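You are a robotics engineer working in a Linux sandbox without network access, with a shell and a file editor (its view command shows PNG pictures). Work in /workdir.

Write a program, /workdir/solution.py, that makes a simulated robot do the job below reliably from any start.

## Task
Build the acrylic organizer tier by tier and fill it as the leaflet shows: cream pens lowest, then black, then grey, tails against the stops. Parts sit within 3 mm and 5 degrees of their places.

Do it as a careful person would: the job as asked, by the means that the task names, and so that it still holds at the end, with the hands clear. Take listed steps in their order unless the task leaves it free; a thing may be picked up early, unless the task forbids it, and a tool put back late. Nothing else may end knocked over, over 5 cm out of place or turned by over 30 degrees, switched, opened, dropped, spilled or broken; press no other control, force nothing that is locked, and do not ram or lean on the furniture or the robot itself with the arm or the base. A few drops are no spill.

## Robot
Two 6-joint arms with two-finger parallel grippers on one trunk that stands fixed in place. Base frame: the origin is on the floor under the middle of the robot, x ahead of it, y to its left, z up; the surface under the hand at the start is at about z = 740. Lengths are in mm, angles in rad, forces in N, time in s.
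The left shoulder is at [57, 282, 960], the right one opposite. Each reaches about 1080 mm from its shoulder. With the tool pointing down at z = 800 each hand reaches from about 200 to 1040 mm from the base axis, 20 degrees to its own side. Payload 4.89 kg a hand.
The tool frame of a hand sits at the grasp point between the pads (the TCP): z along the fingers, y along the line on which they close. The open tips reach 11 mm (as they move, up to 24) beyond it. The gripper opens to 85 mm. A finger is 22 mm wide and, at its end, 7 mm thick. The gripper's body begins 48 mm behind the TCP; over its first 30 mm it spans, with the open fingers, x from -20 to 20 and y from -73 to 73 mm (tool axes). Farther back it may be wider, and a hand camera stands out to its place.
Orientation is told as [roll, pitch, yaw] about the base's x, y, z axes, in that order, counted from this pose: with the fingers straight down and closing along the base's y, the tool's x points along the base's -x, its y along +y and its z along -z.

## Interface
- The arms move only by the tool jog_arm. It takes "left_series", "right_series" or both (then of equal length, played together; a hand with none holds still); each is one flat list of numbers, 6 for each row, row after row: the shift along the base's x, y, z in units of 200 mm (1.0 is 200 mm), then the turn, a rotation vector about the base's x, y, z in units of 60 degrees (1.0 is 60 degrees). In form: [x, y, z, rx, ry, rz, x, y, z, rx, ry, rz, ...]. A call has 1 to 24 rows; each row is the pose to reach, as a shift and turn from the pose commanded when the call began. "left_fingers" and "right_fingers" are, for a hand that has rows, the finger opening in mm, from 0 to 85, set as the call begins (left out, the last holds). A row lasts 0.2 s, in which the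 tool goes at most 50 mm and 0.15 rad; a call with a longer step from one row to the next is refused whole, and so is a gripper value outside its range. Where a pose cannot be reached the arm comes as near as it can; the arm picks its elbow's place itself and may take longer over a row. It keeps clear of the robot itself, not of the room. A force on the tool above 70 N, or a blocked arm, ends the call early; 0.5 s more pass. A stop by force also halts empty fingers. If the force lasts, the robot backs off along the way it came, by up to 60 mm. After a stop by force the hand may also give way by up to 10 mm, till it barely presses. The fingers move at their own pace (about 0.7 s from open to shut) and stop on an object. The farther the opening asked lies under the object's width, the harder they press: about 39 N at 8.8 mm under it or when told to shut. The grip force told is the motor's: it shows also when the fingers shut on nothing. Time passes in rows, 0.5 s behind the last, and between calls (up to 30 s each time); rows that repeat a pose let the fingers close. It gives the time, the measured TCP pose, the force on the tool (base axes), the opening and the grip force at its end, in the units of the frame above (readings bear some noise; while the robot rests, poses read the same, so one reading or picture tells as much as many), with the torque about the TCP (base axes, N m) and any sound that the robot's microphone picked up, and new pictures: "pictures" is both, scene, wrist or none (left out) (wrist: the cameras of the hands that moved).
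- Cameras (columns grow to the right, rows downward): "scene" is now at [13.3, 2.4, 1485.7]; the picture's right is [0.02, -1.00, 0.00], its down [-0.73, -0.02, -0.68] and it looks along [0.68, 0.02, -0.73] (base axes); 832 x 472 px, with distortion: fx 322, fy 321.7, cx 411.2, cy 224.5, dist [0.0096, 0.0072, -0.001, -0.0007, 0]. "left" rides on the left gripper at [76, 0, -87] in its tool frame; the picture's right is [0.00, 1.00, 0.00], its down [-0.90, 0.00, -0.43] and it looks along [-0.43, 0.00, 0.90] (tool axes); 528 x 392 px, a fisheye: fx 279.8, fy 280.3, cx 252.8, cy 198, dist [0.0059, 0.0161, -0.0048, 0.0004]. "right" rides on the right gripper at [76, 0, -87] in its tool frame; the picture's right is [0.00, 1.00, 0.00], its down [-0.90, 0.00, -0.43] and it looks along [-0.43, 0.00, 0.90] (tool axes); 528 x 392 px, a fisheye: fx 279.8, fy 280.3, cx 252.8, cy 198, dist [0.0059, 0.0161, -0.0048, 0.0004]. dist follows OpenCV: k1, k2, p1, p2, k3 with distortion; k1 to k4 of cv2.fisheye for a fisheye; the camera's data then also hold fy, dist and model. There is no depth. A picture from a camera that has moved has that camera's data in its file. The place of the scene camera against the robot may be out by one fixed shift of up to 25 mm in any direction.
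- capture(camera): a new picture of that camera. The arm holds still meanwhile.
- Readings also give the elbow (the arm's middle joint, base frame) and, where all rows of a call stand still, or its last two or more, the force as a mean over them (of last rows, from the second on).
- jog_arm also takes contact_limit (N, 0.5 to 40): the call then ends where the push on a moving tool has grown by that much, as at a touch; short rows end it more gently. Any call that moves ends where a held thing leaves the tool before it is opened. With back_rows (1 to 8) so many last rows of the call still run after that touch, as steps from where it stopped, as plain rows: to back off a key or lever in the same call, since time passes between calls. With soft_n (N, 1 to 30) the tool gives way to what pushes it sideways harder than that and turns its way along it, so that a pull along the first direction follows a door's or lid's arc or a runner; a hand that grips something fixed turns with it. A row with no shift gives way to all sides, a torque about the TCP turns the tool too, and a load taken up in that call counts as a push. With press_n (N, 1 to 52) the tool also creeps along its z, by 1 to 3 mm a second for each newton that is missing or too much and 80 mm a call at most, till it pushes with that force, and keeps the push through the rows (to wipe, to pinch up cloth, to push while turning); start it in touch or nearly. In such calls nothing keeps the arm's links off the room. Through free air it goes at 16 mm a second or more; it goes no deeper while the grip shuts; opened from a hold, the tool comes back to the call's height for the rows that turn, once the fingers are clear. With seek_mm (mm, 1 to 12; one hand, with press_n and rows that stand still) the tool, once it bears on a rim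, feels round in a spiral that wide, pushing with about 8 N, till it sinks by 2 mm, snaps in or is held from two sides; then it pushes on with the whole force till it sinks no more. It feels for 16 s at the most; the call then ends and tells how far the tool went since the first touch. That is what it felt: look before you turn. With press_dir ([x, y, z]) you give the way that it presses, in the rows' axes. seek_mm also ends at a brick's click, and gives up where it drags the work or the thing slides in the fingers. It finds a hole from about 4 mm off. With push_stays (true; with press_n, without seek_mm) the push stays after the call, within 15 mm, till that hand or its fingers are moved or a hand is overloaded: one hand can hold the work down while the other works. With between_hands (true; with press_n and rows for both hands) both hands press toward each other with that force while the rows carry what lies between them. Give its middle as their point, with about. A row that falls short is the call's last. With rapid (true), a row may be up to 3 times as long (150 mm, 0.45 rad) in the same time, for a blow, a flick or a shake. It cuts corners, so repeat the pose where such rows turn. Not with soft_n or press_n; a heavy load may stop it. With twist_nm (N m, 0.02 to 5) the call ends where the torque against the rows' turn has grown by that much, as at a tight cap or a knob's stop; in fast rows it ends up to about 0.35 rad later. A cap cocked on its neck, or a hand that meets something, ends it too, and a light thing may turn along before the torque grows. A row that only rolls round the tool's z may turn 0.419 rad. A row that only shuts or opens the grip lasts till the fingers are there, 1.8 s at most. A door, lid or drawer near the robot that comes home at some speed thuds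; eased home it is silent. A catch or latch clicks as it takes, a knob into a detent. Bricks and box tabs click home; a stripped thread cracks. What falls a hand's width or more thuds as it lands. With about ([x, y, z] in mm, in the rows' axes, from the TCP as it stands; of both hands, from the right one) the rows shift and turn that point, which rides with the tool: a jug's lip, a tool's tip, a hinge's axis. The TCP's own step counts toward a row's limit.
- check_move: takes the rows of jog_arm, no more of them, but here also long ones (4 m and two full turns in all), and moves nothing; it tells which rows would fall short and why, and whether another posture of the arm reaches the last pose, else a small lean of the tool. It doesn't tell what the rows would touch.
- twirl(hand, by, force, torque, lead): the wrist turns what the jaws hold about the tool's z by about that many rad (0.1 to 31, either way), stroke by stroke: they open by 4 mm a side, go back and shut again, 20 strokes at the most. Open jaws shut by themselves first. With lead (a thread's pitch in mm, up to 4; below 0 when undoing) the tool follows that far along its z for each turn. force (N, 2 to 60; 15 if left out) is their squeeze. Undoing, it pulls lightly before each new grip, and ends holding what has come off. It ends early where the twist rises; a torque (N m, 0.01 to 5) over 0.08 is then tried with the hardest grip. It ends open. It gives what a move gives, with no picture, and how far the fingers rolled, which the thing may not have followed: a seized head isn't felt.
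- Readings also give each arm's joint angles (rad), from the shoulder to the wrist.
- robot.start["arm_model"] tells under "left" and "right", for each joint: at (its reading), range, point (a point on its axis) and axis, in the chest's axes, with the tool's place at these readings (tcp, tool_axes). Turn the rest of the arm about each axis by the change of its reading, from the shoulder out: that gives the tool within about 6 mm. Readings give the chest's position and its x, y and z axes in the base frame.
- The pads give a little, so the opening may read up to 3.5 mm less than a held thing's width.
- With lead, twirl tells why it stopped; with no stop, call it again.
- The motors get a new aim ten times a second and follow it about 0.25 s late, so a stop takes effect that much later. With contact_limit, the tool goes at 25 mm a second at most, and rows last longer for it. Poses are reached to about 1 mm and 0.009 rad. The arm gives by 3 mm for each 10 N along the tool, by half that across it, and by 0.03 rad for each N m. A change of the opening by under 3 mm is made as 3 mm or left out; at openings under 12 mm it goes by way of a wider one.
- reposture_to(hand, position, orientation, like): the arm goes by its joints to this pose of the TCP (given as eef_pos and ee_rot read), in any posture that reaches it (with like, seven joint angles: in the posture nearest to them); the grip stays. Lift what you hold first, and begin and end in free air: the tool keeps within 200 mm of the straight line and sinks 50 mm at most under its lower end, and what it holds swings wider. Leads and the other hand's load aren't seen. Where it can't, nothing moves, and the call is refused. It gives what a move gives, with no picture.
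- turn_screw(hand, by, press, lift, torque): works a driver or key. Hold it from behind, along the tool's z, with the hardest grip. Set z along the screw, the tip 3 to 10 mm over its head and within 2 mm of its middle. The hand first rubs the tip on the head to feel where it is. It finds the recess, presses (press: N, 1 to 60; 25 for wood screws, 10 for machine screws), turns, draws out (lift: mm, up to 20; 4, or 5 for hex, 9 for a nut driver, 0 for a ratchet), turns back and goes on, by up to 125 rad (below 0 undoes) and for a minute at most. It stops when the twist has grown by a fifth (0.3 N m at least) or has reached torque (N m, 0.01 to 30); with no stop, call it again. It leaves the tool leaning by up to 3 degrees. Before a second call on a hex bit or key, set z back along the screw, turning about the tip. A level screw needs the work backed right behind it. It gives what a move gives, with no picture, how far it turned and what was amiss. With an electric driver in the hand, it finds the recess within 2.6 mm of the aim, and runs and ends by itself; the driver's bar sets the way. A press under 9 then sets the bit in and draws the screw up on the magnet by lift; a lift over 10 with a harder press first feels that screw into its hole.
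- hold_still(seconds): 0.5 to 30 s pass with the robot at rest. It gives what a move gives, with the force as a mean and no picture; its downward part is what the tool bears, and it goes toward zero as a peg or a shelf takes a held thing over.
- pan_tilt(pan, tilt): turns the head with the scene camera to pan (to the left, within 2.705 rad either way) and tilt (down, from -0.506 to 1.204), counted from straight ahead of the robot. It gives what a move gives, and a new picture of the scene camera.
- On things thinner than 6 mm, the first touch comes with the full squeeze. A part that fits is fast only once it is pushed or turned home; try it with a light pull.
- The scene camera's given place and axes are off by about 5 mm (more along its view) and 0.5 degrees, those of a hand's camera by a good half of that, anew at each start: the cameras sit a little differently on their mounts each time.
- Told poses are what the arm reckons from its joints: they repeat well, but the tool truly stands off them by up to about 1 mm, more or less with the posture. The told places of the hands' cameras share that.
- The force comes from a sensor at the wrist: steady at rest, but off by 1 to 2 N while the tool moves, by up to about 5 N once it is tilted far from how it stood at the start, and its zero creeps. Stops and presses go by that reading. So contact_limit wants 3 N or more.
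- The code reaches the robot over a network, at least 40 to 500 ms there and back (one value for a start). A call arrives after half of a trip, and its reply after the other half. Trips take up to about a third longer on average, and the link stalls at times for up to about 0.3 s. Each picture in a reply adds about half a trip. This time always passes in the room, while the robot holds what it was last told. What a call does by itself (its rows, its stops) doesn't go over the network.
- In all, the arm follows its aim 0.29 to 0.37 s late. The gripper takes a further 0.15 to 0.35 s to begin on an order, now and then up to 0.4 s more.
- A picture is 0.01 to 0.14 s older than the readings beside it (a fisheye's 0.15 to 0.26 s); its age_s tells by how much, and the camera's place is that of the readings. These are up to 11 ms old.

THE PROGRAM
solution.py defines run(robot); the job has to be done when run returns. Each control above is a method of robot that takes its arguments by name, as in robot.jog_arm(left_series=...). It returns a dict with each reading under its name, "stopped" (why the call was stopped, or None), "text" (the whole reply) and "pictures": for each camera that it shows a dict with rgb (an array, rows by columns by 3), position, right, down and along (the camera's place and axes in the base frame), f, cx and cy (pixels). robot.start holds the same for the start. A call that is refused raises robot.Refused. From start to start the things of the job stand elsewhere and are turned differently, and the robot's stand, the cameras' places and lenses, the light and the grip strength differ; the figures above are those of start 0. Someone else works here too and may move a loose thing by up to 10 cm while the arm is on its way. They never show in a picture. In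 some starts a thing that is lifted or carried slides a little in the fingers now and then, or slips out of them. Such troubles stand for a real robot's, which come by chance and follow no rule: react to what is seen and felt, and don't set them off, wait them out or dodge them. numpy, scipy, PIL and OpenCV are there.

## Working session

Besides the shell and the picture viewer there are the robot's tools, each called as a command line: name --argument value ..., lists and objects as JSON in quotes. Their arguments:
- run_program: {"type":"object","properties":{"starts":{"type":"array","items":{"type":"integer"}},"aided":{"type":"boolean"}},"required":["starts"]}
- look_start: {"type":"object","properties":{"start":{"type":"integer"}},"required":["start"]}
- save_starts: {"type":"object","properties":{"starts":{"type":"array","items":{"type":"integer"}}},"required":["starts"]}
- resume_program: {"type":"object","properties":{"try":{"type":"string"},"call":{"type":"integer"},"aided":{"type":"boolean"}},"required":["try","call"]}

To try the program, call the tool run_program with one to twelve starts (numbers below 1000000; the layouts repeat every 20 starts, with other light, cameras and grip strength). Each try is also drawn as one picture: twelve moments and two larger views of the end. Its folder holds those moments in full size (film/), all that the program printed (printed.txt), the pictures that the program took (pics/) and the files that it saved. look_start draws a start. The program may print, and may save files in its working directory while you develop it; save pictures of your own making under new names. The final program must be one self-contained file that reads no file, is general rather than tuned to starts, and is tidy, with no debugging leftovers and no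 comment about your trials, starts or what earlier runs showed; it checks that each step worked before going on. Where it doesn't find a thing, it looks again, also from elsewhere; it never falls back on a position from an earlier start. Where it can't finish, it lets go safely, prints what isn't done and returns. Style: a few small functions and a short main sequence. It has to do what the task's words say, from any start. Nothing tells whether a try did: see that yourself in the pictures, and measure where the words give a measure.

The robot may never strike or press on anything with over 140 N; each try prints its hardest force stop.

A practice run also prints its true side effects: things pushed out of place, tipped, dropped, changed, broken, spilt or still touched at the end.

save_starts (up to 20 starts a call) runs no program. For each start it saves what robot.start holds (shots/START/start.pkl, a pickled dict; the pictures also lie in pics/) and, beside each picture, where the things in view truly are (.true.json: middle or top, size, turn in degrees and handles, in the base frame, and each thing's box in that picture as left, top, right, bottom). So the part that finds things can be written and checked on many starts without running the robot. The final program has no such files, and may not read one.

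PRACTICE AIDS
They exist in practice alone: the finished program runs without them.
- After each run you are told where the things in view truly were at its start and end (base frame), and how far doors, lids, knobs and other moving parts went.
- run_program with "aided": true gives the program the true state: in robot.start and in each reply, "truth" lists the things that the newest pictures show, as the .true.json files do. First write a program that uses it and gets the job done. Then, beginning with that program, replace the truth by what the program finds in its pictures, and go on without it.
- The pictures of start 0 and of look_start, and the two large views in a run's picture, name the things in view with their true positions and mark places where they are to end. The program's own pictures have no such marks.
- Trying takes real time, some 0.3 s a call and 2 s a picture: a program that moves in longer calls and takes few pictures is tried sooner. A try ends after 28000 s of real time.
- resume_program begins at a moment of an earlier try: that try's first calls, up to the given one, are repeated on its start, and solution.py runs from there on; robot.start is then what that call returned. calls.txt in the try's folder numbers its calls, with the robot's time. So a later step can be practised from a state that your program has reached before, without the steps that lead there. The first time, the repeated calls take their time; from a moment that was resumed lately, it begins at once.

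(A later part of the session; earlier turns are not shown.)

View /workdir/runs/023_start5013/film.png

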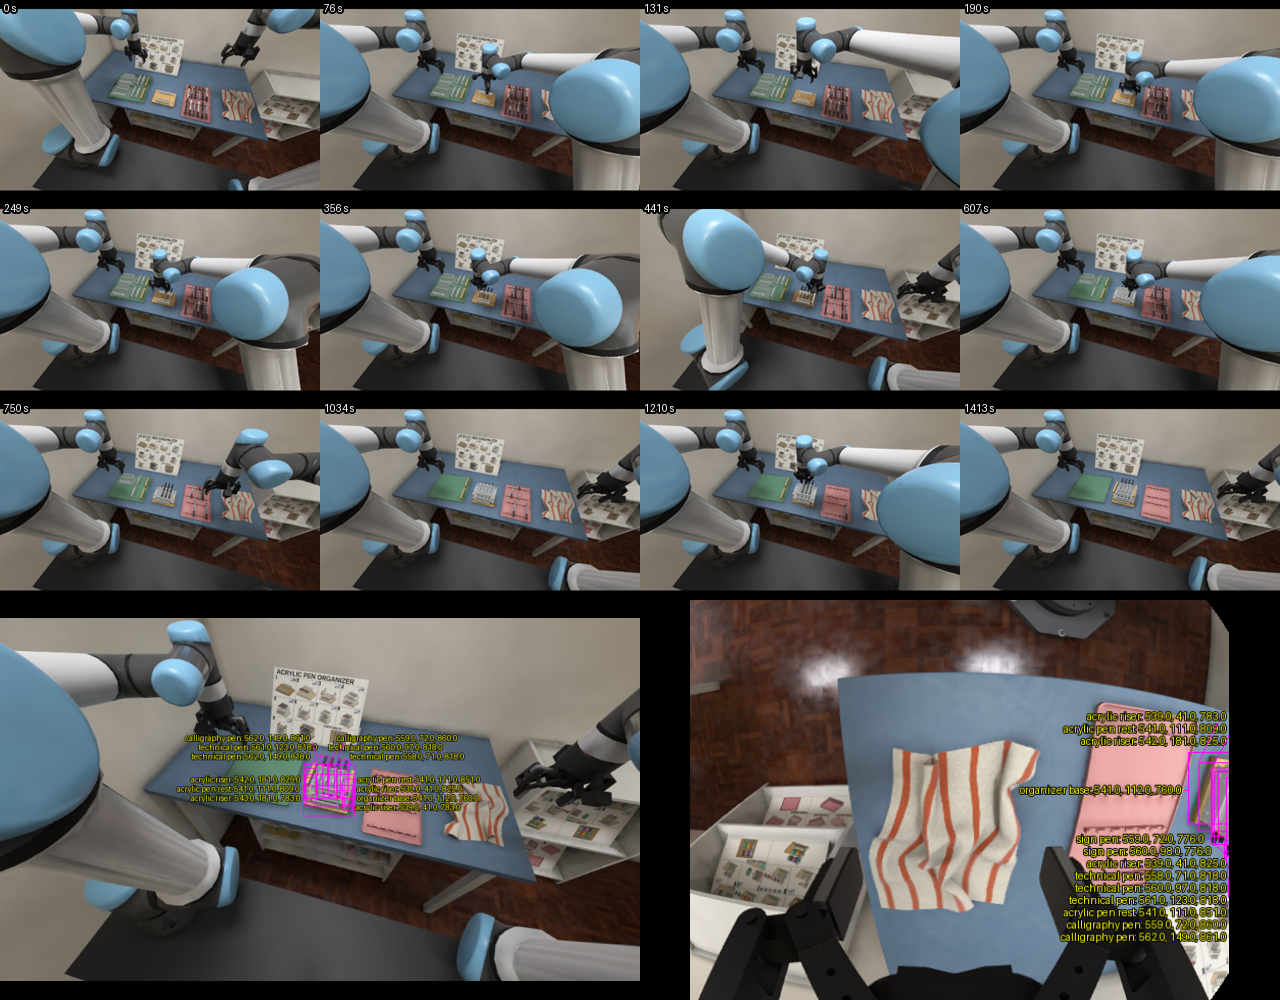

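```bash
cd /workdir && sed -n 1,420p solution.py
```

```text
"""Builds the three-tier acrylic pen organizer and fills it as the leaflet shows.

Poses are 4x4 matrices, lengths mm, angles degrees. The parts are found and measured
by fitting their edges to the pictures of the hand cameras.
"""
from collections import Counter
from dataclasses import dataclass, replace

import cv2
import numpy as np
from numpy.linalg import inv, norm
from scipy.spatial.transform import Rotation


# ---------------------------------------------------------------- geometry

def pose(x=0., y=0., z=0., yaw=0., pitch=0., roll=0.):
    T = np.eye(4)
    T[:3, :3] = Rotation.from_euler('xyz', [roll, pitch, yaw], degrees=True).as_matrix()
    T[:3, 3] = x, y, z
    return T


def from_vector(v):
    """The pose given by a shift and a rotation vector (rad)."""
    T = pose(*v[:3])
    T[:3, :3] = Rotation.from_rotvec(v[3:]).as_matrix()
    return T


def to_vector(T):
    return np.r_[T[:3, 3], Rotation.from_matrix(T[:3, :3]).as_rotvec()]


def apply(T, points):
    return points @ T[:3, :3].T + T[:3, 3]


def unit(v):
    return v / (norm(v, axis=-1, keepdims=True) + 1e-9)


def wrap(angle):
    return (angle + 180) % 360 - 180


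def yaw_of(T):
    return np.degrees(np.arctan2(-T[0, 1], T[1, 1]))


def tilt_of(T):
    return np.degrees(np.arccos(min(1, T[2, 2])))


def level(T):
    """T with its tilt taken out."""
    return pose(*T[:3, 3], yaw_of(T))


def raised(T, by):
    return pose(z=by) @ T


def backed(T, by):
    """The tool's pose T, drawn back along the fingers."""
    return T @ pose(z=-by)


def at_height(T, z):
    return raised(T, z - T[2, 3])


def apart(A, B):
    """Distance and angle between two poses."""
    v = to_vector(inv(A) @ B)
    return norm(v[:3]), np.degrees(norm(v[3:]))


def grid(*axes):
    return np.stack(np.meshgrid(*axes, indexing='ij'), -1).reshape(-1, len(axes)).astype(float)


SAME, HALF_TURN, DOWN = pose(), pose(yaw=180), pose(pitch=180)
X, Y, Z = np.eye(3)


# ---------------------------------------------------------------- the parts
# A part's origin is the middle of its underside (of a pen: of its axis); y points to
# the stop wall or the pen's tail. An edge sample holds its place, its direction, the
# normals of the two faces that meet there and, on the side of a rod, the rod's radius.

TABLE, BOARD, TIER, PLATE = 740, 18, 42, 4
NOTCHES, SIDES = (-39, -13, 13, 39), (-70, 70)


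def line(a, b, n1=0 * X, n2=0 * X, radius=0):
    length = norm(b - a)
    steps = np.linspace(1.5, length - 1.5, max(2, int(length / 2.5))) if length > 4 else []
    return [np.r_[a + unit(b - a) * s, unit(b - a), n1, n2, radius] for s in steps]


def rod(a, b, radius, rim):
    """A cylinder whose ends are rounded off by rim."""
    axis = unit(b - a)
    around = [np.cos(t) * X + np.sin(t) * np.cross(axis, X) for t in np.radians(range(0, 360, 20))]
    ends = [np.r_[end + n * (radius - rim), np.cross(n, axis), n, out, 0]
            for end, out in ((a, -axis), (b, axis)) for n in around]
    return line(a, b, radius=radius) + line(a, b, radius=-radius) + ends


def prism(outline, y0, y1):
    """An outline in x and z, drawn out along y."""
    a = np.array([(x, y0, z) for x, z in outline], float)
    b, depth = np.roll(a, -1, 0), (y1 - y0) * Y
    n = unit(np.cross(Y, b - a))
    return [sample for i in range(len(a)) for sample in line(a[i], b[i], n[i], -Y)
            + line(a[i] + depth, b[i] + depth, n[i], Y) + line(a[i], a[i] + depth, n[i], n[i - 1])]


def block(x, y0, y1, z0, z1):
    return prism([(-x, z0), (x, z0), (x, z1), (-x, z1)], y0, y1)


def comb(y0, y1, z, floor):
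    notch = [(9.5, 8), (6.5, 5), (6.5, 0), (-6.5, 0), (-6.5, 5), (-9.5, 8)]
    teeth = [(x + dx, z + floor + dz) for x in NOTCHES[::-1] for dx, dz in notch]
    return prism([(-52, z), (52, z), (52, z + floor + 8), *teeth, (-52, z + floor + 8)], y0, y1)


def pins(x, z0, z1):
    return [s for y in (-36, 36) for s in rod(np.array([x, y, z0]), np.array([x, y, z1]), 3, .3)]


def deck(x, y, z):
    """Edges and boxes of a plate that bears the two combs and the stop wall."""
    plate = [sample for sample in block(x, -y, y, 0, z) if sample[2] > z - .1]
    edges = plate + comb(-46.1, -34.1, z, 15) + comb(22.9, 28.9, z, 5.9) + block(52, 50, 56, z, z + 21.9)
    walls = (-46, -34, 15), (23, 29, 6), (50, 56, 22)
    return np.array(edges), [((-52, y0, z), (52, y1, z + height)) for y0, y1, height in walls]


def bar(height, extra=()):
    return np.array([*block(6, -52, 52, 0, height), *extra]), [((-6, -52, 0), (6, 52, height))]


@dataclass(eq=False)
class Shape:
    name: str
    edges: np.ndarray
    boxes: list = ()            # solid stuff, which hides what lies behind it
    top: tuple = ()             # half width, half length and height of the outline from above
    grips: list = ()            # places for the TCP; the fingers close along their y
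    spare: float = 3.5          # how far short of those places the fingers may stop
    width: float = 12           # what the fingers close on
    upright: np.ndarray = None  # of a bar that lies on its side: the bar's own frame

    @property
    def slim(self):
        return self.top[0] < 10

    def edges_at(self, T):
        directions = self.edges[:, 3:12].reshape(-1, 3, 3) @ T[:3, :3].T
        return np.c_[apply(T, self.edges[:, :3]), directions.reshape(-1, 9), self.edges[:, 12]]


def on_its_side(bar):
    """The shape of a riser or rail that has fallen over, its top toward x."""
    half = bar.top[2] / 2
    T = pose(-half, 0, 6, pitch=90)
    return Shape(f'fallen {bar.name}', bar.edges_at(T), [((-half, -52, 0), (half, 52, 12))], (half, 52, 12),
                 [pose(0, y, 25, 90) for y in (-21, 21)], 6, 2 * half, T)


BASE = Shape('base', *deck(83.6, 62.9, 17.3), (83.6, 62.9, 17.3))
REST = Shape('pen rest', *deck(79, 56, 3.1), (79, 56, 3.1), [pose(0, -40.1, 29.4)])
RISER = Shape('riser', *bar(37.5, pins(0, 37.5, 49)), (6, 52, 37.5), [pose(0, 0, 29, 90)], 20)
RAIL = Shape('rail', *bar(23.5), (6, 52, 23.5), [pose(0, 0, 29, 90)], 8.5)
PEN = Shape('pen', np.array(rod(-68.8 * Y, 68.8 * Y, 5.9, .5)), [((-4, -69, -4), (4, 69, 4))],
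            (6, 69, 0), [pose(0, 8, 18, 90)])
FALLEN = {shape: on_its_side(shape) for shape in (RISER, RAIL)}


# ---------------------------------------------------------------- vision

def sample(image, uv):
    flat = uv.astype(np.float32).reshape(len(uv), -1, 2)
    return cv2.remap(image, flat, None, cv2.INTER_CUBIC).reshape(*uv.shape[:-1], -1)


def gradients(image):
    smooth = cv2.GaussianBlur(image.astype(np.float32), (0, 0), .6)
    return [cv2.Scharr(smooth, -1, *d) / 32 for d in ((1, 0), (0, 1))]


def tip_reach(gap):
    """How far the finger tips stand beyond the TCP at this opening."""
    return np.sqrt(57.15 ** 2 - (gap / 2 - 5) ** 2) - 32.75


def hand_boxes(gap):
    """The fingers, their links and the gripper's body, in the tool frame."""
    inner, tip = gap / 2, tip_reach(gap)
    finger = [((-12, inner - 1, tip - 40), (12, inner + 11, tip + 1)),
              ((-15, inner + 1, tip - 55), (15, inner + 32, tip - 37)),
              ((-20, inner, -85), (20, max(66, inner + 32), tip - 55))]
    body = (-32, -38, -90), (32, 38, -64)
    return [body] + [np.sort(np.multiply(box, (1, side, 1)), 0) for box in finger for side in (1, -1)]


def camera_pose(picture):
    return np.r_[np.column_stack([picture[k] for k in ('right', 'down', 'along', 'position')]), [[0, 0, 0, 1]]]


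class View:
    """A picture of a hand's camera."""

    def __init__(self, picture, hand):
        self.picture, self.hand, self.told = picture, hand, camera_pose(picture)
        self.image = picture['rgb'].astype(np.float32)
        self.gx, self.gy = gradients(self.image)
        self.grain = 1.5 + 1.5 * np.median(norm(self.gx, axis=2))
        self.tool = self.told @ inv(hand.bracket)
        self.free = np.pad(np.ones(np.subtract(self.image.shape[:2], 8), np.uint8), 4)
        for low, high in hand_boxes(hand.gap):
            corners = self.project(self.tool, grid(*np.linspace(low, high, 3).T))
            cv2.fillConvexPoly(self.free, cv2.convexHull(corners.astype(np.int32)), 0)

    @property
    def camera(self):
        return self.told @ self.hand.correction

    def pixels(self, q):
        """Where the fisheye shows points that are given in its own frame."""
        p, r = self.picture, norm(q[..., :2], axis=-1) + 1e-9
        angle = np.arctan2(r, q[..., 2])
        scale = angle * np.polyval([*p['dist'][::-1], 1], np.minimum(angle, 1.3) ** 2) / r
        return q[..., :2] * scale[..., None] * [p['f'], p['fy']] + [p['cx'], p['cy']]

    def project(self, T, points):
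        return self.pixels(apply(inv(self.camera) @ T, points))

    def shows(self, uv):
        u, v = np.moveaxis(np.clip(uv, 0, np.subtract(self.free.shape[::-1], 1)).astype(int), -1, 0)
        return self.free[v, u] > 0

    def colours(self, T, points):
        """The colours at these points of a part; nan where the picture doesn't show them."""
        uv = self.project(T, points)
        return np.where(self.shows(uv)[..., None], sample(self.image, uv).clip(1), np.nan)

    def outline(self, shape, T, hiding):
        """The edge points of a part that can be seen, their pixels and their normals there."""
        p, d, n1, n2, radius = np.split(shape.edges, [3, 6, 9, 12], 1)
        eye = self.camera[:3, 3]
        sight = unit(apply(inv(T), eye) - p)
        p = p + unit(np.cross(d, sight)) * radius
        uv = self.project(T, p)
        along = self.project(T, p + .5 * d) - uv
        seen = (np.maximum((sight * n1).sum(1), (sight * n2).sum(1)) > .1) | (radius[:, 0] != 0)
        seen &= self.shows(uv) & (norm(along, axis=1) > .1) & ~hidden(eye, apply(T, p), [(shape, T), *hiding])
        return p[seen], uv[seen], unit(along[seen])[:, ::-1] * [1, -1], abs(d[seen, 1]) > .99

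    def contrast(self, uv, normal):
        """Squared colour gradient across and along lines with these normals."""
        gx, gy, nx, ny = sample(self.gx, uv), sample(self.gy, uv), normal[..., :1], normal[..., 1:]
        return ((gx * nx + gy * ny) ** 2).sum(-1), ((gy * nx - gx * ny) ** 2).sum(-1)

    def match(self, shape, T, span, hiding=()):
        """For each edge point, the picture's edge within span pixels: place, normal and weight."""
        p, uv, normal, _ = self.outline(shape, T, hiding)
        if not len(p):
            return self, p, uv, normal, np.zeros(0)
        steps = np.arange(-span, span + .01, .25)
        across, along = self.contrast(uv[:, None] + steps[:, None] * normal[:, None], normal[:, None])
        left, middle, right = across[:, :-2], across[:, 1:-1], across[:, 2:]
        peak = (middle - along[:, 1:-1]).clip(0) * (middle > left) * (middle >= right)
        best = np.arange(len(p)), (peak ** .25 * np.exp(-.5 * (steps[1:-1] / span) ** 2)).argmax(1)
        fine = (left - right)[best] / np.minimum((left - 2 * middle + right)[best], -1e-6)
        shift = steps[best[1] + 1] + .125 * fine.clip(-1, 1)
        return self, p, uv + normal * shift[:, None], normal, peak[best] / (peak[best] + 2 * self.grain ** 2)

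    def score(self, shape, T, hiding=()):
        """About 0 where the picture has none of the part's edges, toward 1 where it has all."""
        p, uv, normal, lengthwise = self.outline(shape, T, hiding)
        if len(p) < 12:
            return 0.
        across, along = self.contrast(uv, normal)
        agree = (across - along) / (across + along + self.grain ** 2)
        return float(np.sqrt(np.prod([max(0, agree[k].sum() / (k.sum() + 2)) for k in (lengthwise, ~lengthwise)])))


def hidden(eye, points, parts):
    behind = np.zeros(len(points), bool)
    for shape, T in parts:
        origin = apply(inv(T), eye)
        ray = apply(inv(T), points) - origin + 1e-9
        for low, high in shape.boxes:
            a, b = (np.add(low, .4) - origin) / ray, (np.subtract(high, .4) - origin) / ray
            enter, leave = np.minimum(a, b).max(1), np.maximum(a, b).min(1)
            behind |= (enter < leave) & (enter < .99) & (leave > 0)
    return behind


def solve(matches, T, prior, spread, tolerance, calibrate=False):
    """Moves T (and, to calibrate, the camera on its mount) so that the matched edges meet."""
    hand, count = matches[0][0].hand, 12 if calibrate else 6
    stiffness = np.r_[spread[:3], np.radians(spread[3:]), 6, 6, 6, .015, .015, .015] ** -2.
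    for _ in range(3):
        H = np.diag(stiffness)
        rhs = -stiffness * np.r_[to_vector(inv(prior) @ T), to_vector(hand.correction)]
        for view, p, uv, normal, weight in matches:
            C = inv(view.camera) @ T
            q = apply(C, p)
            at = view.pixels(q)
            slope = np.stack([((view.pixels(q + e / 100) - at) * normal).sum(1) * 100 for e in (X, Y, Z)], 1)
            error, local = ((uv - at) * normal).sum(1), slope @ C[:3, :3]
            J = np.c_[local, np.cross(p, local), -slope, -np.cross(q, slope)]
            weight = weight / (1 + (error / tolerance) ** 2) ** 2
            H, rhs = H + (J.T * weight) @ J, rhs + J.T @ (weight * error)
        step = np.linalg.solve(H[:count, :count], rhs[:count])
        T = T @ from_vector(step[:6])
        if calibrate:
            hand.correction = hand.correction @ from_vector(step[6:])
    return T


FLAT, ANYHOW = (9, 9, .05, .02, .02, 5), (30, 30, 30, 25, 25, 15)
NARROW, MEDIUM, WIDE = (3, 2, 1.5), (5, 3, 2, 1.5), (10, 7, 5, 3, 2, 1.5)
SLOPES = 0, -8, 8


def fit(views, shape, prior, spread=FLAT, hiding=(), spans=MEDIUM):
    """The pose near the prior that suits the views best; spread tells how far off the prior may be."""
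    T = prior
    for span in spans:
        T = solve([view.match(shape, T, span, hiding) for view in views], T, prior, spread, max(.45, span / 3))
    return T


def hue(colours):
    """How pink or green the colours are: the trays are, the parts are not."""
    return abs(colours @ (1, -2, 1)) / (colours.sum(-1) + 60)


def edge_map(view, z, middle, axis):
    """The view laid flat at height z; for each place the doubled direction of its edge, and its hue."""
    uv = view.project(pose(*middle, z), grid(axis, axis, [0])).reshape(len(axis), len(axis), 2)
    flat = sample(view.image, uv).clip(0)
    gx, gy = gradients(flat)
    turn = ((gy + 1j * gx) ** 2).sum(2) / ((gx ** 2 + gy ** 2).sum(2) + view.grain ** 2)
    features = np.dstack([turn.real, turn.imag, np.minimum(hue(flat) / .08, 1)]) * view.shows(uv)[..., None]
    return cv2.GaussianBlur(features.astype(np.float32), (0, 0), .7)


def template(shape, yaw, step):
    """What the edge map holds around the top of a part that is turned to yaw."""
    half_x, half_y, _ = shape.top
    along, across = np.arange(-half_y, half_y, .5), np.arange(-half_x, half_x, .25)
    sides, ends = grid((-half_x, half_x), along, [0]), grid(across, (-half_y, half_y), [0])
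    inside = grid((-3, 0, 3), along, [0])
    around = np.r_[sides + 3 * X * np.sign(sides), ends + 3 * Y * np.sign(ends)]
    edge, tint = pose(yaw=2 * yaw)[:3, 0] / len(around), .5 * shape.slim * Z
    margin = int(np.hypot(half_x + 3, half_y + 3) / step) + 2
    weights = np.zeros((2 * margin + 1, 2 * margin + 1, 3), np.float32)
    for points, weight in ((sides, edge), (ends, -edge), (inside, -tint / len(inside)), (around, tint / len(around))):
        i, j, _ = np.rint(apply(pose(yaw=yaw), points) / step + margin).astype(int).T
        np.add.at(weights, (i, j), weight)
    return weights


def rectangles(view, shape, z, count):
    """Poses at which the view has an outline like the top of a part that stands at z."""
    height = view.camera[2, 3] - z - shape.top[2]
    step = max(1 if shape.slim else 2, height / 220)
    middle = view.camera[:2, 3] + view.camera[:2, 2] * height * .6
    axis = np.arange(-1.15 * height - 60, 1.15 * height + 60, step)
    features = edge_map(view, z + shape.top[2], middle, axis)
    best, best_yaw = np.zeros((2, len(axis), len(axis)))
    for yaw in np.arange(0, 180, 2.5):
        weights = template(shape, yaw, step)
        padded = cv2.copyMakeBorder(features, *[len(weights) // 2] * 4, cv2.BORDER_CONSTANT)
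        response = cv2.matchTemplate(padded, weights, cv2.TM_CCORR)
        best, best_yaw = np.maximum(best, response), np.where(response > best, yaw, best_yaw)
    peaks = np.argwhere((best == cv2.dilate(best, np.ones((7, 7)))) & (best > .22))
    peaks = sorted(map(tuple, peaks), key=lambda k: -best[k])
    return [pose(*(middle + axis[list(k)]), z, best_yaw[k]) for k in peaks[:count]]


# Brightness of a pen's cap, its silver ring, its barrel and its second ring.
PEN_BANDS = {'cream': (45, 125, 195, 40), 'black': (45, 135, 45, 215), 'grey': (60, 115, 122, 220)}


def read_pen(view, T):
    """How much the bands at T are like a pen's that has its cap toward -y, and which pen it is, if any."""
    y = np.arange(-66, 66, .5)
    facing = unit(apply(inv(T), view.camera[:3, 3]) * (1, 0, 1))
    rim = 6 * unit(facing + np.outer((-.6, -.3, 0, .3, .6), np.cross(Y, facing)))
    colours = np.percentile(view.colours(T, np.outer(y, Y)[:, None] + rim), 30, 1)
    light, rings = colours.mean(1), abs(y + 20) < 15
    if np.isnan(light[abs(y + 20) < 20]).any() or np.isnan(light).mean() > .3:
        return 0, None
    blur = 2.8 * norm(view.camera[:3, 3] - T[:3, 3]) / view.picture['f']
    bands = np.array([np.select([y < -25, y < -23, abs(y + 16) < .8], [cap, silver, ring], barrel)
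                      for cap, silver, barrel, ring in PEN_BANDS.values()], np.float32)
    bands = cv2.GaussianBlur(bands, (0, 0), blur, sigmaY=.01)[:, rings]
    shifted = np.array([np.roll(light, shift)[rings] for shift in range(-8, 9)])
    likeness = (unit(shifted - shifted.mean(1, keepdims=True)) @ unit(bands - bands.mean(1, keepdims=True)).T).max(0)
    colour, cap = list(PEN_BANDS)[likeness.argmax()], np.median(colours[abs(y + 35) < 5], 0)
    brighter = np.median(light[abs(y + 6) < 5]) / cap.mean()
    tinted = np.nanmax(np.convolve(hue(colours), np.ones(20) / 20, 'valid'))
    is_pen = ({'cream': brighter > 1.9, 'black': brighter < 1.55, 'grey': brighter > 1.35}[colour]
              and likeness.max() > (.75 if colour == 'black' else .86) and np.ptp(light[rings]) > 40
              and tinted < .065 and cap.mean() < 150 and np.ptp(cap) < .22 * (cap.max() + 30))
    return likeness.max(), colour if is_pen else None


def recognise(view, shape, finish, T):
    """T (of a pen: turned so that y points to the tail) if what is there has the part's colours, else None."""
    if shape is PEN:
        (_, colour), T = max(((read_pen(view, P), P) for P in (T, T @ HALF_TURN)), key=lambda r: r[0][0])
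```

```bash
cd /workdir && sed -n 420,780p solution.py
```

```text
        (_, colour), T = max(((read_pen(view, P), P) for P in (T, T @ HALF_TURN)), key=lambda r: r[0][0])
        return T if colour == finish else None
    half_x, half_y, top = shape.top
    along = np.linspace(-.9, .9, 15) * half_y
    face = view.colours(T, grid(np.linspace(-.6, .6, 5) * half_x, along, [top]))
    if np.isnan(face).mean() > .25:
        return None
    red, green, blue = face = np.nanmedian(face, 0)
    suits = green > 1.12 * blue and red > .97 * green if finish == 'wood' else red < 1.4 * blue
    if shape in (RISER, FALLEN[RISER]):
        riser = T if shape is RISER else T @ shape.upright
        suits &= all((view.colours(riser, grid((-1.5, 0, 1.5), (y - 1.5, y, y + 1.5), (40, 44, 48))).mean(1)
                      < .75 * face.mean()).any() for y in (-36, 36))
    return T if suits and face.mean() > 95 else None


def distinct(view, shape, finish, fits, least):
    """Those of the fitted poses that show such a part, each part once and the clearest first."""
    found, kept = [recognise(view, shape, finish, T) for T in fits], []
    for clearness, T in sorted(((view.score(shape, T), T) for T in found if T is not None), key=lambda f: -f[0]):
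        overlaps = any((abs(apply(inv(other), T[:3, 3]))[:2] < np.add(shape.top[:2], 5)).all() for other in kept)
        if clearness > least and not overlaps:
            kept.append(T)
    return kept


def sightings(view, shape, finish, z):
    """The parts of this shape and finish that stand at about height z."""
    slopes = SLOPES if shape is PEN and z > TABLE + 25 else (0,)
    turns = [pose(roll=slope) for slope in slopes] if shape.slim else (SAME, HALF_TURN)
    guesses = [T @ turn for T in rectangles(view, shape, z, 60 if shape.slim else 10) for turn in turns]
    return distinct(view, shape, finish, [fit([view], shape, T, spans=NARROW) for T in guesses], .28)


def askew(view, shape, finish, may_lie):
    """The parts of this shape and finish that lie at any height and slope, as after a fall."""
    slopes = [pose(pitch=pitch, roll=roll) for pitch, roll in ((0, 0), (25, 0), (-25, 0), (0, 25), (0, -25))]
    layers = [[T for T in rectangles(view, shape, TABLE + rise, 20) if may_lie(shape, T)] for rise in (4, 35, 70, 105)]
    places = [T @ turn for layer in layers for T in layer[:6] for turn in (SAME, HALF_TURN)]
    fits = [fit([view], shape, T @ slope, ANYHOW, spans=WIDE) for T in places for slope in slopes]
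    return distinct(view, shape, finish, [T for T in fits if may_lie(shape, T)], .42 if shape is REST else .65)


def refit(view, shape, T):
    """The best fit near T for a part whose slope is in doubt."""
    starts = (T, ANYHOW), (level(T), ANYHOW), (level(T), (9, 9, 15, .1, .1, 5))
    return max((fit([view], shape, *start, spans=WIDE) for start in starts), key=lambda P: view.score(shape, P))


def unevenness(view, T):
    """How spotty the face at T looks; a hole shows as a spot."""
    light = view.colours(T, grid((-3, 0, 3), np.arange(-4.5, 5), [0])).mean(1)
    return light.reshape(3, -1).std(1).mean() / light.mean()


def clearest(view, shape, finish, z):
    """The clearest such part at any height near z, as a camera that is off on its mount needs it; or None."""
    found = [fit([view], shape, T, (9, 9, 9, 2, 2, 5))
             for rise in range(-12, 13, 6) for T in sightings(view, shape, finish, z + rise)[:1]]
    return max((T for T in found if view.score(shape, T) > .35), key=lambda T: view.score(shape, T), default=None)


def triangulate(views, shape, T):
    """The pose of a part that the first view shows at T, its height and slope taken from all views."""
    ray = T[:3, 3] - views[0].camera[:3, 3]
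    slopes = [level(T) @ pose(roll=slope) for slope in SLOPES] + [T] * int(shape is not PEN and tilt_of(T) > 1)
    spread, leaning = ((9, 9, 6, 6, .01, 5), 0) if shape is PEN else ((9, 9, 6, 3, 1, 5), .01)
    fits = [fit(views, shape, pose(*ray * rise / ray[2]) @ P, spread) for rise in (0, -5, -10, 5, 11) for P in slopes]
    return max(fits, key=lambda P: score(views, shape, P) - .006 * abs(P - T)[2, 3] - leaning * min(tilt_of(P), 4))


def score(views, shape, T, hiding=()):
    return np.mean([view.score(shape, T, hiding) for view in views])


# ---------------------------------------------------------------- the arms

PLAY = 8                        # how much wider than a part the fingers open
IN_PADS = (1, 0, 1, 0, 1, 0)    # the ways in which a part can sit differently between the pads


class Hand:
    """One arm with its gripper and camera."""

    def __init__(self, robot, side):
        self.robot, self.side = robot, side
        self.shoulder = np.add(robot.start['arm_model'][side]['point'][0], robot.start['chest position'])
        self.sign = np.sign(self.shoulder[1])
        self.home = pose(480, self.shoulder[1], 1000) @ DOWN
        self.offer = pose(500, 150 * self.sign, 950, roll=-45 * self.sign) @ pose(yaw=-90 * self.sign)
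        self.read(robot.start)
        self.aim = self.at
        self.bracket = inv(self.at) @ camera_pose(robot.start['pictures'][side])
        self.correction, self.looks = SAME, 1

    def read(self, reply):
        roll, pitch, yaw = np.degrees(reply[f'{self.side}_ee_rot'])
        self.at = pose(*reply[f'{self.side}_eef_pos'], yaw, pitch, roll) @ DOWN
        self.gap = reply[f'{self.side}_finger_gap']

    def posture(self, T):
        """The arm's heading, the wrist's turn and the reach that is left, with the tool at T."""
        wrist = T[:3, 3] - 242 * T[:3, 2] - self.shoulder
        heading = np.arctan2(wrist[1], wrist[0]) + self.sign * np.arcsin(134 / max(134, norm(wrist[:2])))
        across = np.cos(heading) * Y - np.sin(heading) * X
        link = wrist - across * (wrist @ across) - 100 * unit(np.cross(T[:3, 2], across))
        return *np.degrees([heading, np.arctan2(-across @ T[:3, 0], across @ T[:3, 1])]), 812 - norm(link)

    def ease(self, T):
        """How far the pose is from the arm's limits; below zero it is beyond them."""
        _, turn, reach = self.posture(T)
        return min(reach, 3 * (173 - abs(turn)))

    def reachable(self, T):
        """T, or a pose near it that is within the arm's limits."""
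        while self.posture(T)[2] < 5:
            T = pose(*5 * unit(self.shoulder[:2] - T[:2, 3])) @ T
        turn = self.posture(T)[1]
        return T @ pose(yaw=turn - np.clip(turn, -172, 172))

    def path(self, goal, step):
        """Poses on the straight way to the goal; the wrist turns the way that it has room for."""
        ends = []
        for T in (self.aim, goal):
            yaw = sum(self.posture(T)[:2])
            ends.append(np.r_[T[:3, 3], yaw, to_vector(pose(yaw=-yaw) @ T @ DOWN)[3:]])
        change = ends[1] - ends[0]
        count = int(max(norm(change[:3]) / step, (np.radians(abs(change[3])) + norm(change[4:])) / .135)) + 1
        return [pose(*v[:4]) @ from_vector(np.r_[0, 0, 0, v[4:]]) @ DOWN for v in np.linspace(*ends, count + 1)[1:]]

    def move(self, goal, step=35, fingers=None, wait=1, **options):
        """Goes straight to the goal; tells whether it got there."""
        path = self.path(goal, step) + [goal] * wait
        if fingers is not None:
            options[f'{self.side}_fingers'] = float(fingers)
        for first in range(0, len(path), 22):
            start, part = self.aim, path[first:first + 22]
            rows = [np.r_[(T - start)[:3, 3] / 200, to_vector(T @ inv(start))[3:] * 3 / np.pi] for T in part]
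            reply = self.robot.jog_arm(**{f'{self.side}_series': np.ravel(rows).tolist()}, **options)
            self.read(reply)
            if reply['stopped'] or 'out of reach' in reply['text']:
                self.aim = self.at
                return False
            self.aim = part[-1]
        return True

    def seize(self, shape, T, grasp):
        """Feels its way to the grasp and shuts on the part at T; gives the part's pose in the tool frame.

        If the fingers don't get far enough or don't close on the part's width, the hand backs off and gives None.
        """
        self.move(backed(grasp, 36), wait=0)
        short = 0 if self.move(grasp, 5, contact_limit=6) else apart(self.at, grasp)[0]
        if short < shape.spare:
            self.move(backed(self.aim, 1.5 * (short > 0)), fingers=0, wait=0)
        if abs(self.gap - shape.width) > 2.5:
            return self.release(shape.width)
        return from_vector(to_vector(inv(self.look().tool) @ grasp) * IN_PADS) @ inv(grasp) @ T

    def release(self, width):
        self.move(self.aim, fingers=min(85, max(self.gap, width) + PLAY - 1), wait=2)
        self.move(self.reachable(backed(self.aim, 45)), 10, wait=0)

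    def park(self):
        for T in (at_height(self.aim, max(self.aim[2, 3], self.home[2, 3])), self.home):
            if max(apart(self.aim, T)) > 3:
                self.move(self.reachable(T))

    def look(self):
        """Takes a picture; the camera's place in it also tells the tool's pose more finely than the readings do."""
        picture = self.robot.capture(camera=self.side)['pictures'][self.side]
        self.looks += 1
        difference = to_vector(inv(self.at @ self.bracket) @ camera_pose(picture))
        self.bracket = self.bracket @ from_vector(difference / self.looks)
        view = View(picture, self)
        self.aim = self.aim @ from_vector(to_vector(inv(self.aim) @ view.tool) / 2)
        return view


# ---------------------------------------------------------------- the job

class Unfinished(Exception):
    """The job can't go on."""


@dataclass(eq=False)
class Step:
    """A part as the leaflet has it: its place on the base, and the pins that it goes onto."""
    shape: Shape
    finish: str
    place: np.ndarray
    pins: Shape = None


def leaflet():
    def onto(sides, z0, z1):
        return Shape('pins', np.array([edge for x in sides for edge in pins(x, z0, z1)]))

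    steps = []
    for tier, colour in enumerate(('cream', 'black', 'grey')):
        z = BOARD + tier * TIER
        steps += [Step(PEN, colour, pose(x, 29, z + 5.15, roll=-8.2) @ pose(0, -50.8, 6)) for x in NOTCHES]
        side = (RISER, 'acrylic') if tier < 2 else (RAIL, 'wood')
        steps += [Step(*side, pose(x, 0, z), onto([x], z - .7, z + (7 if tier else 10))) for x in SIDES]
        if tier < 2:
            steps.append(Step(REST, 'acrylic', pose(z=z + TIER - PLATE), onto(SIDES, z + 37.5, z + 49)))
    return steps


def grasps(shape, T):
    """The poses in which a hand takes the part at T by its top, the finger tips off the table."""
    top = level(T) if shape is PEN or tilt_of(T) < 3 else T
    found = [top @ grip @ turn @ DOWN for grip in shape.grips for turn in (SAME, HALF_TURN)]
    return [at_height(P, max(P[2, 3], TABLE + 1.5 + tip_reach(shape.width))) for P in found]


def room(shape, grasp, points):
    """How far the hand, on its way down to this grasp, stays from the points."""
    q = apply(inv(grasp), points)
    boxes = [*hand_boxes(shape.width + PLAY), ((-42, -42, -300), (42, 42, -64)), ((40, -28, -130), (108, 28, -62))]
    outside = [np.maximum(np.subtract(low, q) * (1, 1, 0), q - high).clip(0) for low, high in boxes]
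    return norm(outside, axis=2).min()


@dataclass
class Load:
    """A part in the hand: where it lay, and its pose in the tool frame."""
    shape: Shape
    origin: np.ndarray
    held: np.ndarray


SPACE = (-300, -520), (205, 520)    # to work in, from the base; behind it stands the leaflet, beside it a wall
STATIONS = grid((540, 680, 430), range(-400, 401, 200))
PROBES = [(r * np.cos(a), r * np.sin(a)) for r, count in ((0, 1), (1.1, 6), (2.2, 11), (3.2, 16))
          for a in np.linspace(0, 2 * np.pi, count, endpoint=False)]


class Job:
    def __init__(self, robot):
        self.hands = Hand(robot, 'left'), Hand(robot, 'right')
        self.steps, self.built = leaflet(), [Step(BASE, 'wood', SAME)]
        self.hand, self.load, self.base, self.space, self.views = None, None, None, None, []
        self.last_seen, self.astray, self.missed = {}, set(), []

    # ---- what is built so far

    def left_to_do(self):
        return [step for step in self.steps if step not in self.built]

    def top_tier(self):
        """The highest deck and the parts that stand on it."""
        return self.built[max(i for i, step in enumerate(self.built) if step.shape in (BASE, REST)):]

    def standing(self, steps, but=None):
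        return [(step.shape, self.base @ step.place) for step in steps if step is not but]

    def points(self, steps):
        return np.vstack([apply(T, shape.edges[:, :3]) for shape, T in self.standing(steps)])

    def top(self):
        return TABLE if self.base is None else self.points(self.built)[:, 2].max()

    def ceiling(self):
        """The height above which nothing is in the way."""
        return max(TABLE + 70, self.top() + 20)

    def over_base(self, T, margin=0):
        return (abs(apply(inv(self.base), T[:3, 3])[:2]) < np.add(BASE.top[:2], margin)).all()

    def in_space(self, T):
        return (self.space[0] < T[:2, 3]).all() and (T[:2, 3] < self.space[1]).all()

    def masks(self, view, shape, T):
        """Whether the organizer stands before the part at T, or in its place."""
        sight, top = np.linspace(apply(T, shape.top[2] * Z), view.camera[:3, 3], 60), self.top()
        return any(self.over_base(pose(*p), 10) for p in sight if p[2] < top + 10)

    def may_lie(self, shape, T):
        """Whether a loose part can lie at T: within reach from above, and not where one is built in."""
        deck = self.top_tier()[0]
        lowest = TABLE + (deck.place[2, 3] + deck.shape.top[2] if self.over_base(T) else 0) - 5
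        highest = self.ceiling() if self.over_base(T, 40) else TABLE + 70
        built_in = any(other is shape and (abs(apply(inv(P), T[:3, 3])) < (7, 40, 25)).all()
                       and abs(wrap(2 * (yaw_of(T) - yaw_of(P)))) < 12 for other, P in self.standing(self.built))
        return self.in_space(T) and lowest < T[2, 3] < highest and tilt_of(T) < 47 and not built_in

    def final_room(self, shape, T):
        """The room for taking the part at T once the organizer stands at its full height."""
        return room(shape, grasps(shape, T)[0], self.points(self.steps))

    # ---- getting about

    def use(self, hand):
        if hand is not self.hand:
            for other in self.hands:
                if other is not hand:
                    other.park()
            self.hand, self.views = hand, []

    def travel(self, goal, fingers=None):
        """Goes up till the fingers and their load clear everything, across, and down to the goal."""
        hand, z = self.hand, self.ceiling() + 25
        if self.load:
            hangs = max(T[2, 3] - self.load.shape.edges_at(T @ self.load.held)[:, 2].min() for T in (hand.aim, goal))
            z = self.ceiling() + 15 + hangs
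        for T in [backed(P, max(0, z - P[2, 3]) / -P[2, 2]) for P in (hand.aim, goal)]:
            if max(apart(hand.aim, T)) > 3 and max(apart(T, goal)) > 3 and not hand.move(hand.reachable(T), wait=0):
                return False
        return hand.move(hand.reachable(goal), fingers=fingers, wait=2)

    def look_from(self, goal):
        self.travel(goal, None if self.load else 85)
        return self.hand.look()

    def look_down(self, T, yaw, aside, height):
        """A view of the place T from that height, the hand turned to yaw and shifted aside."""
        return self.look_from(pose(*T[:2, 3], max(T[2, 3] + height, self.ceiling() + 25), yaw) @ pose(10, aside) @ DOWN)

    # ---- finding things

    def overviews(self, near):
        """Views of the table, from over this place first and then from farther and farther off."""
        others = sorted(STATIONS, key=lambda station: norm(station - near))
        for x, y, z in [(near[0] - 60, near[1], 1000), *((x, y, 1070) for x, y in others)]:
            goal = pose(x, y, z) @ DOWN
            self.use(max(self.hands, key=lambda hand: hand.ease(goal) + 150 * (hand is self.hand)))
            yield self.look_from(goal)

    def loose_parts(self, view, step):
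        """The parts for this step that the view shows in the trays or on the table, clear and cramped ones first."""
        shape = step.shape
        found = sightings(view, shape, step.finish, TABLE + (16 if shape is PEN else 4))
        found = [T for T in found if self.in_space(T) and not self.masks(view, shape, T)]
        best = max((view.score(shape, T) for T in found), default=0)
        found.sort(key=lambda T: self.final_room(shape, T) + 1000 * (view.score(shape, T) < .7 * best))
        return [(shape, T) for T in found]

    def stray_parts(self, view, step):
        """The parts for this step that lie out of place on the organizer, on other parts, tilted or fallen over."""
        shape, finish, found = step.shape, step.finish, []
        if shape in FALLEN:
            found += [(FALLEN[shape], T) for T in askew(view, FALLEN[shape], finish, self.may_lie)]
        if shape is not PEN:
            anywhere = askew(view, shape, finish, self.may_lie)
            found += [(shape, T) for T in anywhere if tilt_of(T) > 4 or T[2, 3] > TABLE + 15]
        on_deck = sightings(view, shape, finish, (self.base @ step.place)[2, 3])
        found += [(shape, T) for T in on_deck if self.over_base(T, 40) and self.may_lie(shape, T)]
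        return sorted(found, key=lambda part: -view.score(*part))

    def free_spot(self, view, shape, T):
        """The nearest place to the left or right of T where the view shows bare table, well off the organizer."""
        around_base = grid((-100, 100), range(-70, 71, 10), [0]), grid(range(-90, 91, 10), (-80, 80), [0])
        table = np.nanmedian(view.colours(self.base, np.vstack(around_base)), 0)
        patch = grid(*(np.arange(-half - 30, half + 31, 3) for half in shape.top[:2]), [0])
        for shift in sorted(grid((-100, -50, 0), range(-500, 501, 20)), key=norm):
            spot = at_height(pose(*shift) @ level(T), TABLE)
            bare = norm(unit(view.colours(spot, patch)) - unit(table), axis=1) < .08
            in_reach = self.in_space(spot) and self.hand.posture(raised(spot, 150) @ DOWN)[2] > 0
            if in_reach and bare.mean() > .99 and self.final_room(shape, spot) > 50:
                return spot
```

```bash
cd /workdir && sed -n 780,1090p solution.py
```

```text
                return spot
        return None

    def find_base(self):
        """Finds the organizer by its highest deck."""
        deck = self.top_tier()[0]
        for view in self.overviews(np.array([600, 70]) if self.base is None else self.base[:2, 3]):
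            T = clearest(view, deck.shape, deck.finish, TABLE + deck.place[2, 3])
            if T is not None:
                self.base = at_height(level(T), TABLE)
                if self.space is None:
                    self.space = (self.base[:2, 3] + SPACE).clip((300, -np.inf))
                return
        raise Unfinished('the base was not found')

    def calibrate(self, hand):
        """Finds how the hand's camera sits on its mount, from views of the bare base."""
        for _ in range(3):
            self.use(hand)
            hand.correction, heading = SAME, hand.posture(self.base @ DOWN)[0]
            views = [self.look_down(self.base, heading + turn, aside, height)
                     for turn, aside, height in ((-110, 0, 130), (0, -30, 170), (0, 25, 90), (110, 0, 130))]
            seen = [clearest(view, BASE, 'wood', TABLE) for view in views]
            if all(T is not None for T in seen):
                matches = [view.match(BASE, T, 1.5) for view, T in zip(views, seen)]
                scores = [view.score(BASE, T) for view, T in zip(views, seen)]
                T = prior = at_height(level(seen[0]), TABLE)
                for tolerance in (30, 8, 2, .7, .5, .45):
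                    T = solve(matches, T, prior, FLAT, tolerance, calibrate=True)
                    if tolerance < 8:
                        matches = [view.match(BASE, T, 2) for view in views]
                if all(view.score(BASE, T) > .8 * alone for view, alone in zip(views, scores)):
                    self.base = T
                    return
            self.find_base()
        raise Unfinished(f'the {hand.side} camera could not be calibrated')

    def survey(self):
        """Measures the organizer from two sides."""
        hand, (deck, *parts) = self.hand, self.top_tier()
        for _ in range(3):
            self.use(hand)
            T = self.base @ deck.place
            self.views = [self.look_down(T, yaw_of(hand.aim), aside, 100) for aside in (-35, 35)]
            T = fit(self.views, deck.shape, T, FLAT, self.standing(parts), (7, *MEDIUM))
            self.base = T @ inv(deck.place)
            if min(view.score(deck.shape, T, self.standing(parts)) for view in self.views) > .25:
                return
            self.find_base()
        raise Unfinished('the organizer could not be measured')

    def sits_right(self, step):
        """Whether the last survey shows this part in its place."""
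        shape, place, others = step.shape, self.base @ step.place, self.standing(self.top_tier(), but=step)
        starts = [place @ pose(y=y) for y in (1, -3, -7)] if shape is PEN else [place]
        spread = 4, 4, 3, 2, .01 if shape is PEN else 2, 3
        fits = [fit(self.views, shape, start, spread, others, spans) for start in starts for spans in (NARROW, MEDIUM)]
        T = max(fits, key=lambda P: score(self.views, shape, P, others))
        x, y, z, *turn = to_vector(inv(place) @ T)
        readings = [recognise(view, shape, step.finish, T) for view in self.views]
        backward = all(P is not None and P[:3, 1] @ T[:3, 1] < 0 for P in readings)
        near = abs(x) < 2.5 and -2.5 < y < 2.5 + 2 * (shape is PEN) and abs(z) < 3.5 and np.degrees(norm(turn)) < 3
        return near and not backward and score(self.views, shape, T, others) > (.25 if shape is PEN else .4)

    # ---- handling things

    def choose(self, shape, T, goals, hands):
        """The hand, its pose at the part and the part's goal that leave the arm and the hand most room."""
        def merit(option):
            hand, grasp, goal = option
            ease = min(hand.ease(raised(P, by)) for P in (grasp, goal @ inv(T) @ grasp) for by in (0, 40))
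            clearance = min(room(shape, grasp, obstacles), 20)
            own_side = hand.sign * (T - self.base)[1, 3] > 0
            misses = sum(max(apart(grasp, other)) < 15 for other in self.missed)
            return 3 * min(ease, 8) + min(ease, 40) / 4 + clearance + 12 * own_side - 10 * misses

        obstacles = self.points(self.built)
        return max(((hand, grasp, goal) for hand in hands for grasp in grasps(shape, T)
                    for goal in (goals if shape.upright is None else [hand.offer])), key=merit)

    def inspect(self, shape, finish, guess, goals):
        """Measures a part from close by, with the hand ending over it; None if it isn't there or can't be got at."""
        hand, least = self.hand, .36 if shape is PEN else .5
        over = at_height(self.choose(shape, guess, goals, [hand])[1], guess[2, 3])
        first = self.look_down(over, yaw_of(over), 40, 95 + shape.top[2])
        if shape is not PEN and tilt_of(guess) > 4:
            found = [refit(first, shape, guess)]
        else:
            found = sightings(first, shape, finish, guess[2, 3])
        found = [T for T in found if first.score(shape, T) > .36 and self.may_lie(shape, T)]
        if not found:
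            return None
        T = min(found, key=lambda P: apart(P, guess)[0])
        grasp = self.choose(shape, T, goals, [hand])[1]
        clear = room(shape, backed(grasp, 36), self.points(self.built)) > 0
        if not (clear and self.travel(backed(grasp, 55), shape.width + PLAY)):
            return None
        views = first, hand.look()
        T = recognise(views[1], shape, finish, triangulate(views, shape, T))
        return T if T is not None and score(views, shape, T) > least and self.may_lie(shape, T) else None

    def pick(self, shape, T, grasp):
        hand = self.hand
        if max(apart(hand.aim, backed(grasp, 55))) > 12:
            self.travel(backed(grasp, 55))
        held = hand.seize(shape, T, grasp)
        if held is None:
            self.missed.append(grasp)
        else:
            self.load = Load(shape, T, held)
            hand.move(backed(hand.aim, 40), 10, wait=0)

    def holds(self):
        return self.load is not None and self.hand.gap > self.load.shape.width - 2.5

    def carry(self, T):
        """Brings the load to T; tells whether it is there and still held."""
        return self.holds() and self.travel(T @ inv(self.load.held)) and self.holds()

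    def let_go(self):
        self.hand.release(self.load.shape.width)
        self.load = None

    def hand_over(self, bar, goals):
        """Passes a fallen bar to the other hand, which takes it by its top; gives the goal that suits.

        Which side of a rail is its top shows only here: if the other hand sees the holes, the rail is turned round.
        """
        giver, taker, fallen = self.hand, self.hands[self.hand is self.hands[0]], self.load
        for turn in (SAME, HALF_TURN):
            taker.park()
            if not self.carry(giver.offer @ turn):
                return None
            T = giver.at @ fallen.held @ turn @ fallen.shape.upright
            free_end = -np.sign((inv(T) @ giver.at)[1, 3])
            _, grasp, goal = self.choose(replace(bar, grips=[pose(y=16 * free_end) @ bar.grips[0]]), T, goals, [taker])
            taker.move(backed(grasp, 60), fingers=bar.width + 2 * PLAY, wait=2)
            if bar is RISER or unevenness(taker.look(), T @ pose(0, 36 * free_end, bar.top[2])) < .05:
                break
        held = taker.seize(bar, T, grasp)
        if held is None:
            return taker.park()
        self.let_go()
        self.use(taker)
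        self.load = Load(bar, level(fallen.origin), held)
        self.survey()
        return goal

    def slide(self):
        """How far the load has slid down between the fingers."""
        view, load = self.hand.look(), self.load
        return max(np.arange(0, 30, .25), key=lambda z: view.score(load.shape, view.tool @ pose(z=z) @ load.held))

    def base_has_moved(self):
        """Whether the highest deck, as far as the load lets it be seen, is no longer where it was surveyed."""
        view, (deck, *parts) = self.hand.look(), self.top_tier()
        hiding = [*self.standing(parts), (self.load.shape, view.tool @ self.load.held)]
        T = fit([view], deck.shape, self.base @ deck.place, FLAT, hiding, NARROW)
        return self.load.shape.slim and view.score(deck.shape, T, hiding) < .15

    def seat(self, step, turn):
        """Brings the load to its place and feels it home; tells whether it got there."""
        place = step.place @ turn
        if not self.carry(raised(self.base @ place, 28)) or self.base_has_moved():
            return False
        return self.lay_in(place) if step.shape is PEN else self.push_on(step.pins, place)

    def lay_in(self, place):
        """Lowers the pen into its notches short of the stop wall, and slides it up to the wall."""
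        hand = self.hand
        short, home = (raised(self.base @ place @ pose(y=y) @ inv(self.load.held), .4) for y in (-2, .8))
        hand.move(raised(short, 26), 10)
        early = not hand.move(short, 2, contact_limit=5)
        if not self.holds() or hand.at[2, 3] > short[2, 3] + 7:
            return False
        return hand.move(raised(home, early * (hand.at[2, 3] + 1 - short[2, 3])), 1)

    def push_on(self, pins, place):
        """Lowers the load onto its pins; where it lands on them instead, it is tried a little aside."""
        hand = self.hand
        frame = fit(self.views, pins, self.base, (.8, .8, .05, .02, .02, .8), self.standing(self.top_tier()), NARROW)
        for x, y in PROBES:
            goal = frame @ pose(x, y) @ place @ inv(self.load.held)
            hand.move(at_height(goal, hand.aim[2, 3]), 10)
            if hand.move(raised(goal, -7), 2, contact_limit=5) or not self.holds():
                break
            short = hand.at[2, 3] - goal[2, 3]
            slid = 0 if short < 4 else self.slide()
            if short < max(4, 2 + slid):
                return True
            hand.move(raised(hand.aim, 7), 10, wait=0)
            if slid > 12:
                break
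        return False

    def set_down(self, T):
        """Lays the load down at T."""
        if self.carry(raised(T, 36)):
            self.hand.move(raised(T, -.5) @ inv(self.load.held), 3, contact_limit=5)
        self.let_go()

    def take(self, shape, finish, guess, goals):
        """Tries to take the part that was seen at guess; gives the goal that suits its grasp."""
        self.use(self.choose(shape, guess, goals, self.hands)[0])
        if not self.views:
            self.survey()
        T = self.inspect(shape, finish, guess, goals)
        if T is None:
            return None
        _, grasp, goal = self.choose(shape, T, goals, [self.hand])
        self.last_seen[shape, finish] = T
        self.pick(shape, T, grasp)
        return goal

    def fetch(self, step, goals):
        """Looks for a part for the step till one is there for the taking; gives the goal that suits."""
        near = self.last_seen.get((step.shape, step.finish), self.base)[:2, 3]
        for thorough in (step in self.astray, True):
            for view in self.overviews(near):
                strays = self.stray_parts(view, step) if thorough else []
                for shape, guess in strays[:3] + self.loose_parts(view, step)[:4]:
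                    goal = self.take(shape, step.finish, guess, goals)
                    if goal is not None:
                        return goal
        raise Unfinished(f'no loose {step.finish} {step.shape.name} was found')

    def lose(self, step, T):
        """Notes that the part for this step lies somewhere near T, perhaps fallen."""
        self.astray.add(step)
        self.last_seen[step.shape, step.finish] = T

    def verify(self):
        """Takes back the steps whose parts aren't seen in their places, at a second look either."""
        doubted = [step for step in self.top_tier() if step.shape is not BASE]
        for _ in range(2):
            self.survey()
            doubted = [step for step in doubted if not self.sits_right(step)]
            if not doubted:
                return
        for step in doubted:
            self.built.remove(step)
            self.lose(step, self.base @ step.place)

    def install(self, step):
        """One try at a step."""
        place = self.base @ step.place
        goals = [place, place @ HALF_TURN] if step.shape in (RISER, RAIL) else [place]
        goal = self.fetch(step, goals)
        if not self.load:
            return self.astray.add(step)
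        if self.load.shape is not step.shape:
            goal = self.hand_over(step.shape, goals)
        if goal is not None and self.seat(step, inv(place) @ goal):
            self.let_go()
            self.built.append(step)
        elif self.holds():
            self.set_down(self.load.origin)
        else:
            self.load = None
            self.lose(step, self.hand.at)
        self.verify()

    def make_room(self):
        """Moves rails that could not be reached beside the finished tiers out onto the bare table."""
        step = self.steps[-1]
        for _ in range(3):
            view = next(self.overviews(self.base[:2, 3]))
            rails = [T for _, T in self.loose_parts(view, step) if view.score(RAIL, T) > .45]
            cramped = [T for T in rails if self.final_room(RAIL, T) < 15]
            if not cramped:
                return
            aside = cramped[0][:2, 3] + (0, 2 * (cramped[0] - self.base)[1, 3])
            spot = self.free_spot(next(self.overviews(aside)), RAIL, cramped[0])
            goal = None if spot is None else self.take(RAIL, 'wood', cramped[0], [spot, spot @ HALF_TURN])
            if self.load:
                self.set_down(goal)

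    def build(self):
        tries = Counter()
        while self.left_to_do():
            step = self.left_to_do()[0]
            tries[step] += 1
            if tries[step] > 7:
                raise Unfinished(f'a {step.finish} {step.shape.name} could not be put in its place')
            self.install(step)

    def finish(self):
        """Lays down what is still held, clears the hands and tells what isn't done."""
        if self.holds():
            self.set_down(self.load.origin)
        for hand in self.hands:
            hand.park()
        for step in self.left_to_do():
            print(f'Not done: {step.finish} {step.shape.name} at {step.place[:3, 3].round()} on the base.')


def run(robot):
    job = Job(robot)
    try:
        job.find_base()
        for hand in job.hands:
            job.calibrate(hand)
        job.make_room()
        job.build()
    except (Unfinished, robot.Refused) as reason:
        print(f'Stopped: {reason}.')
    job.finish()
```

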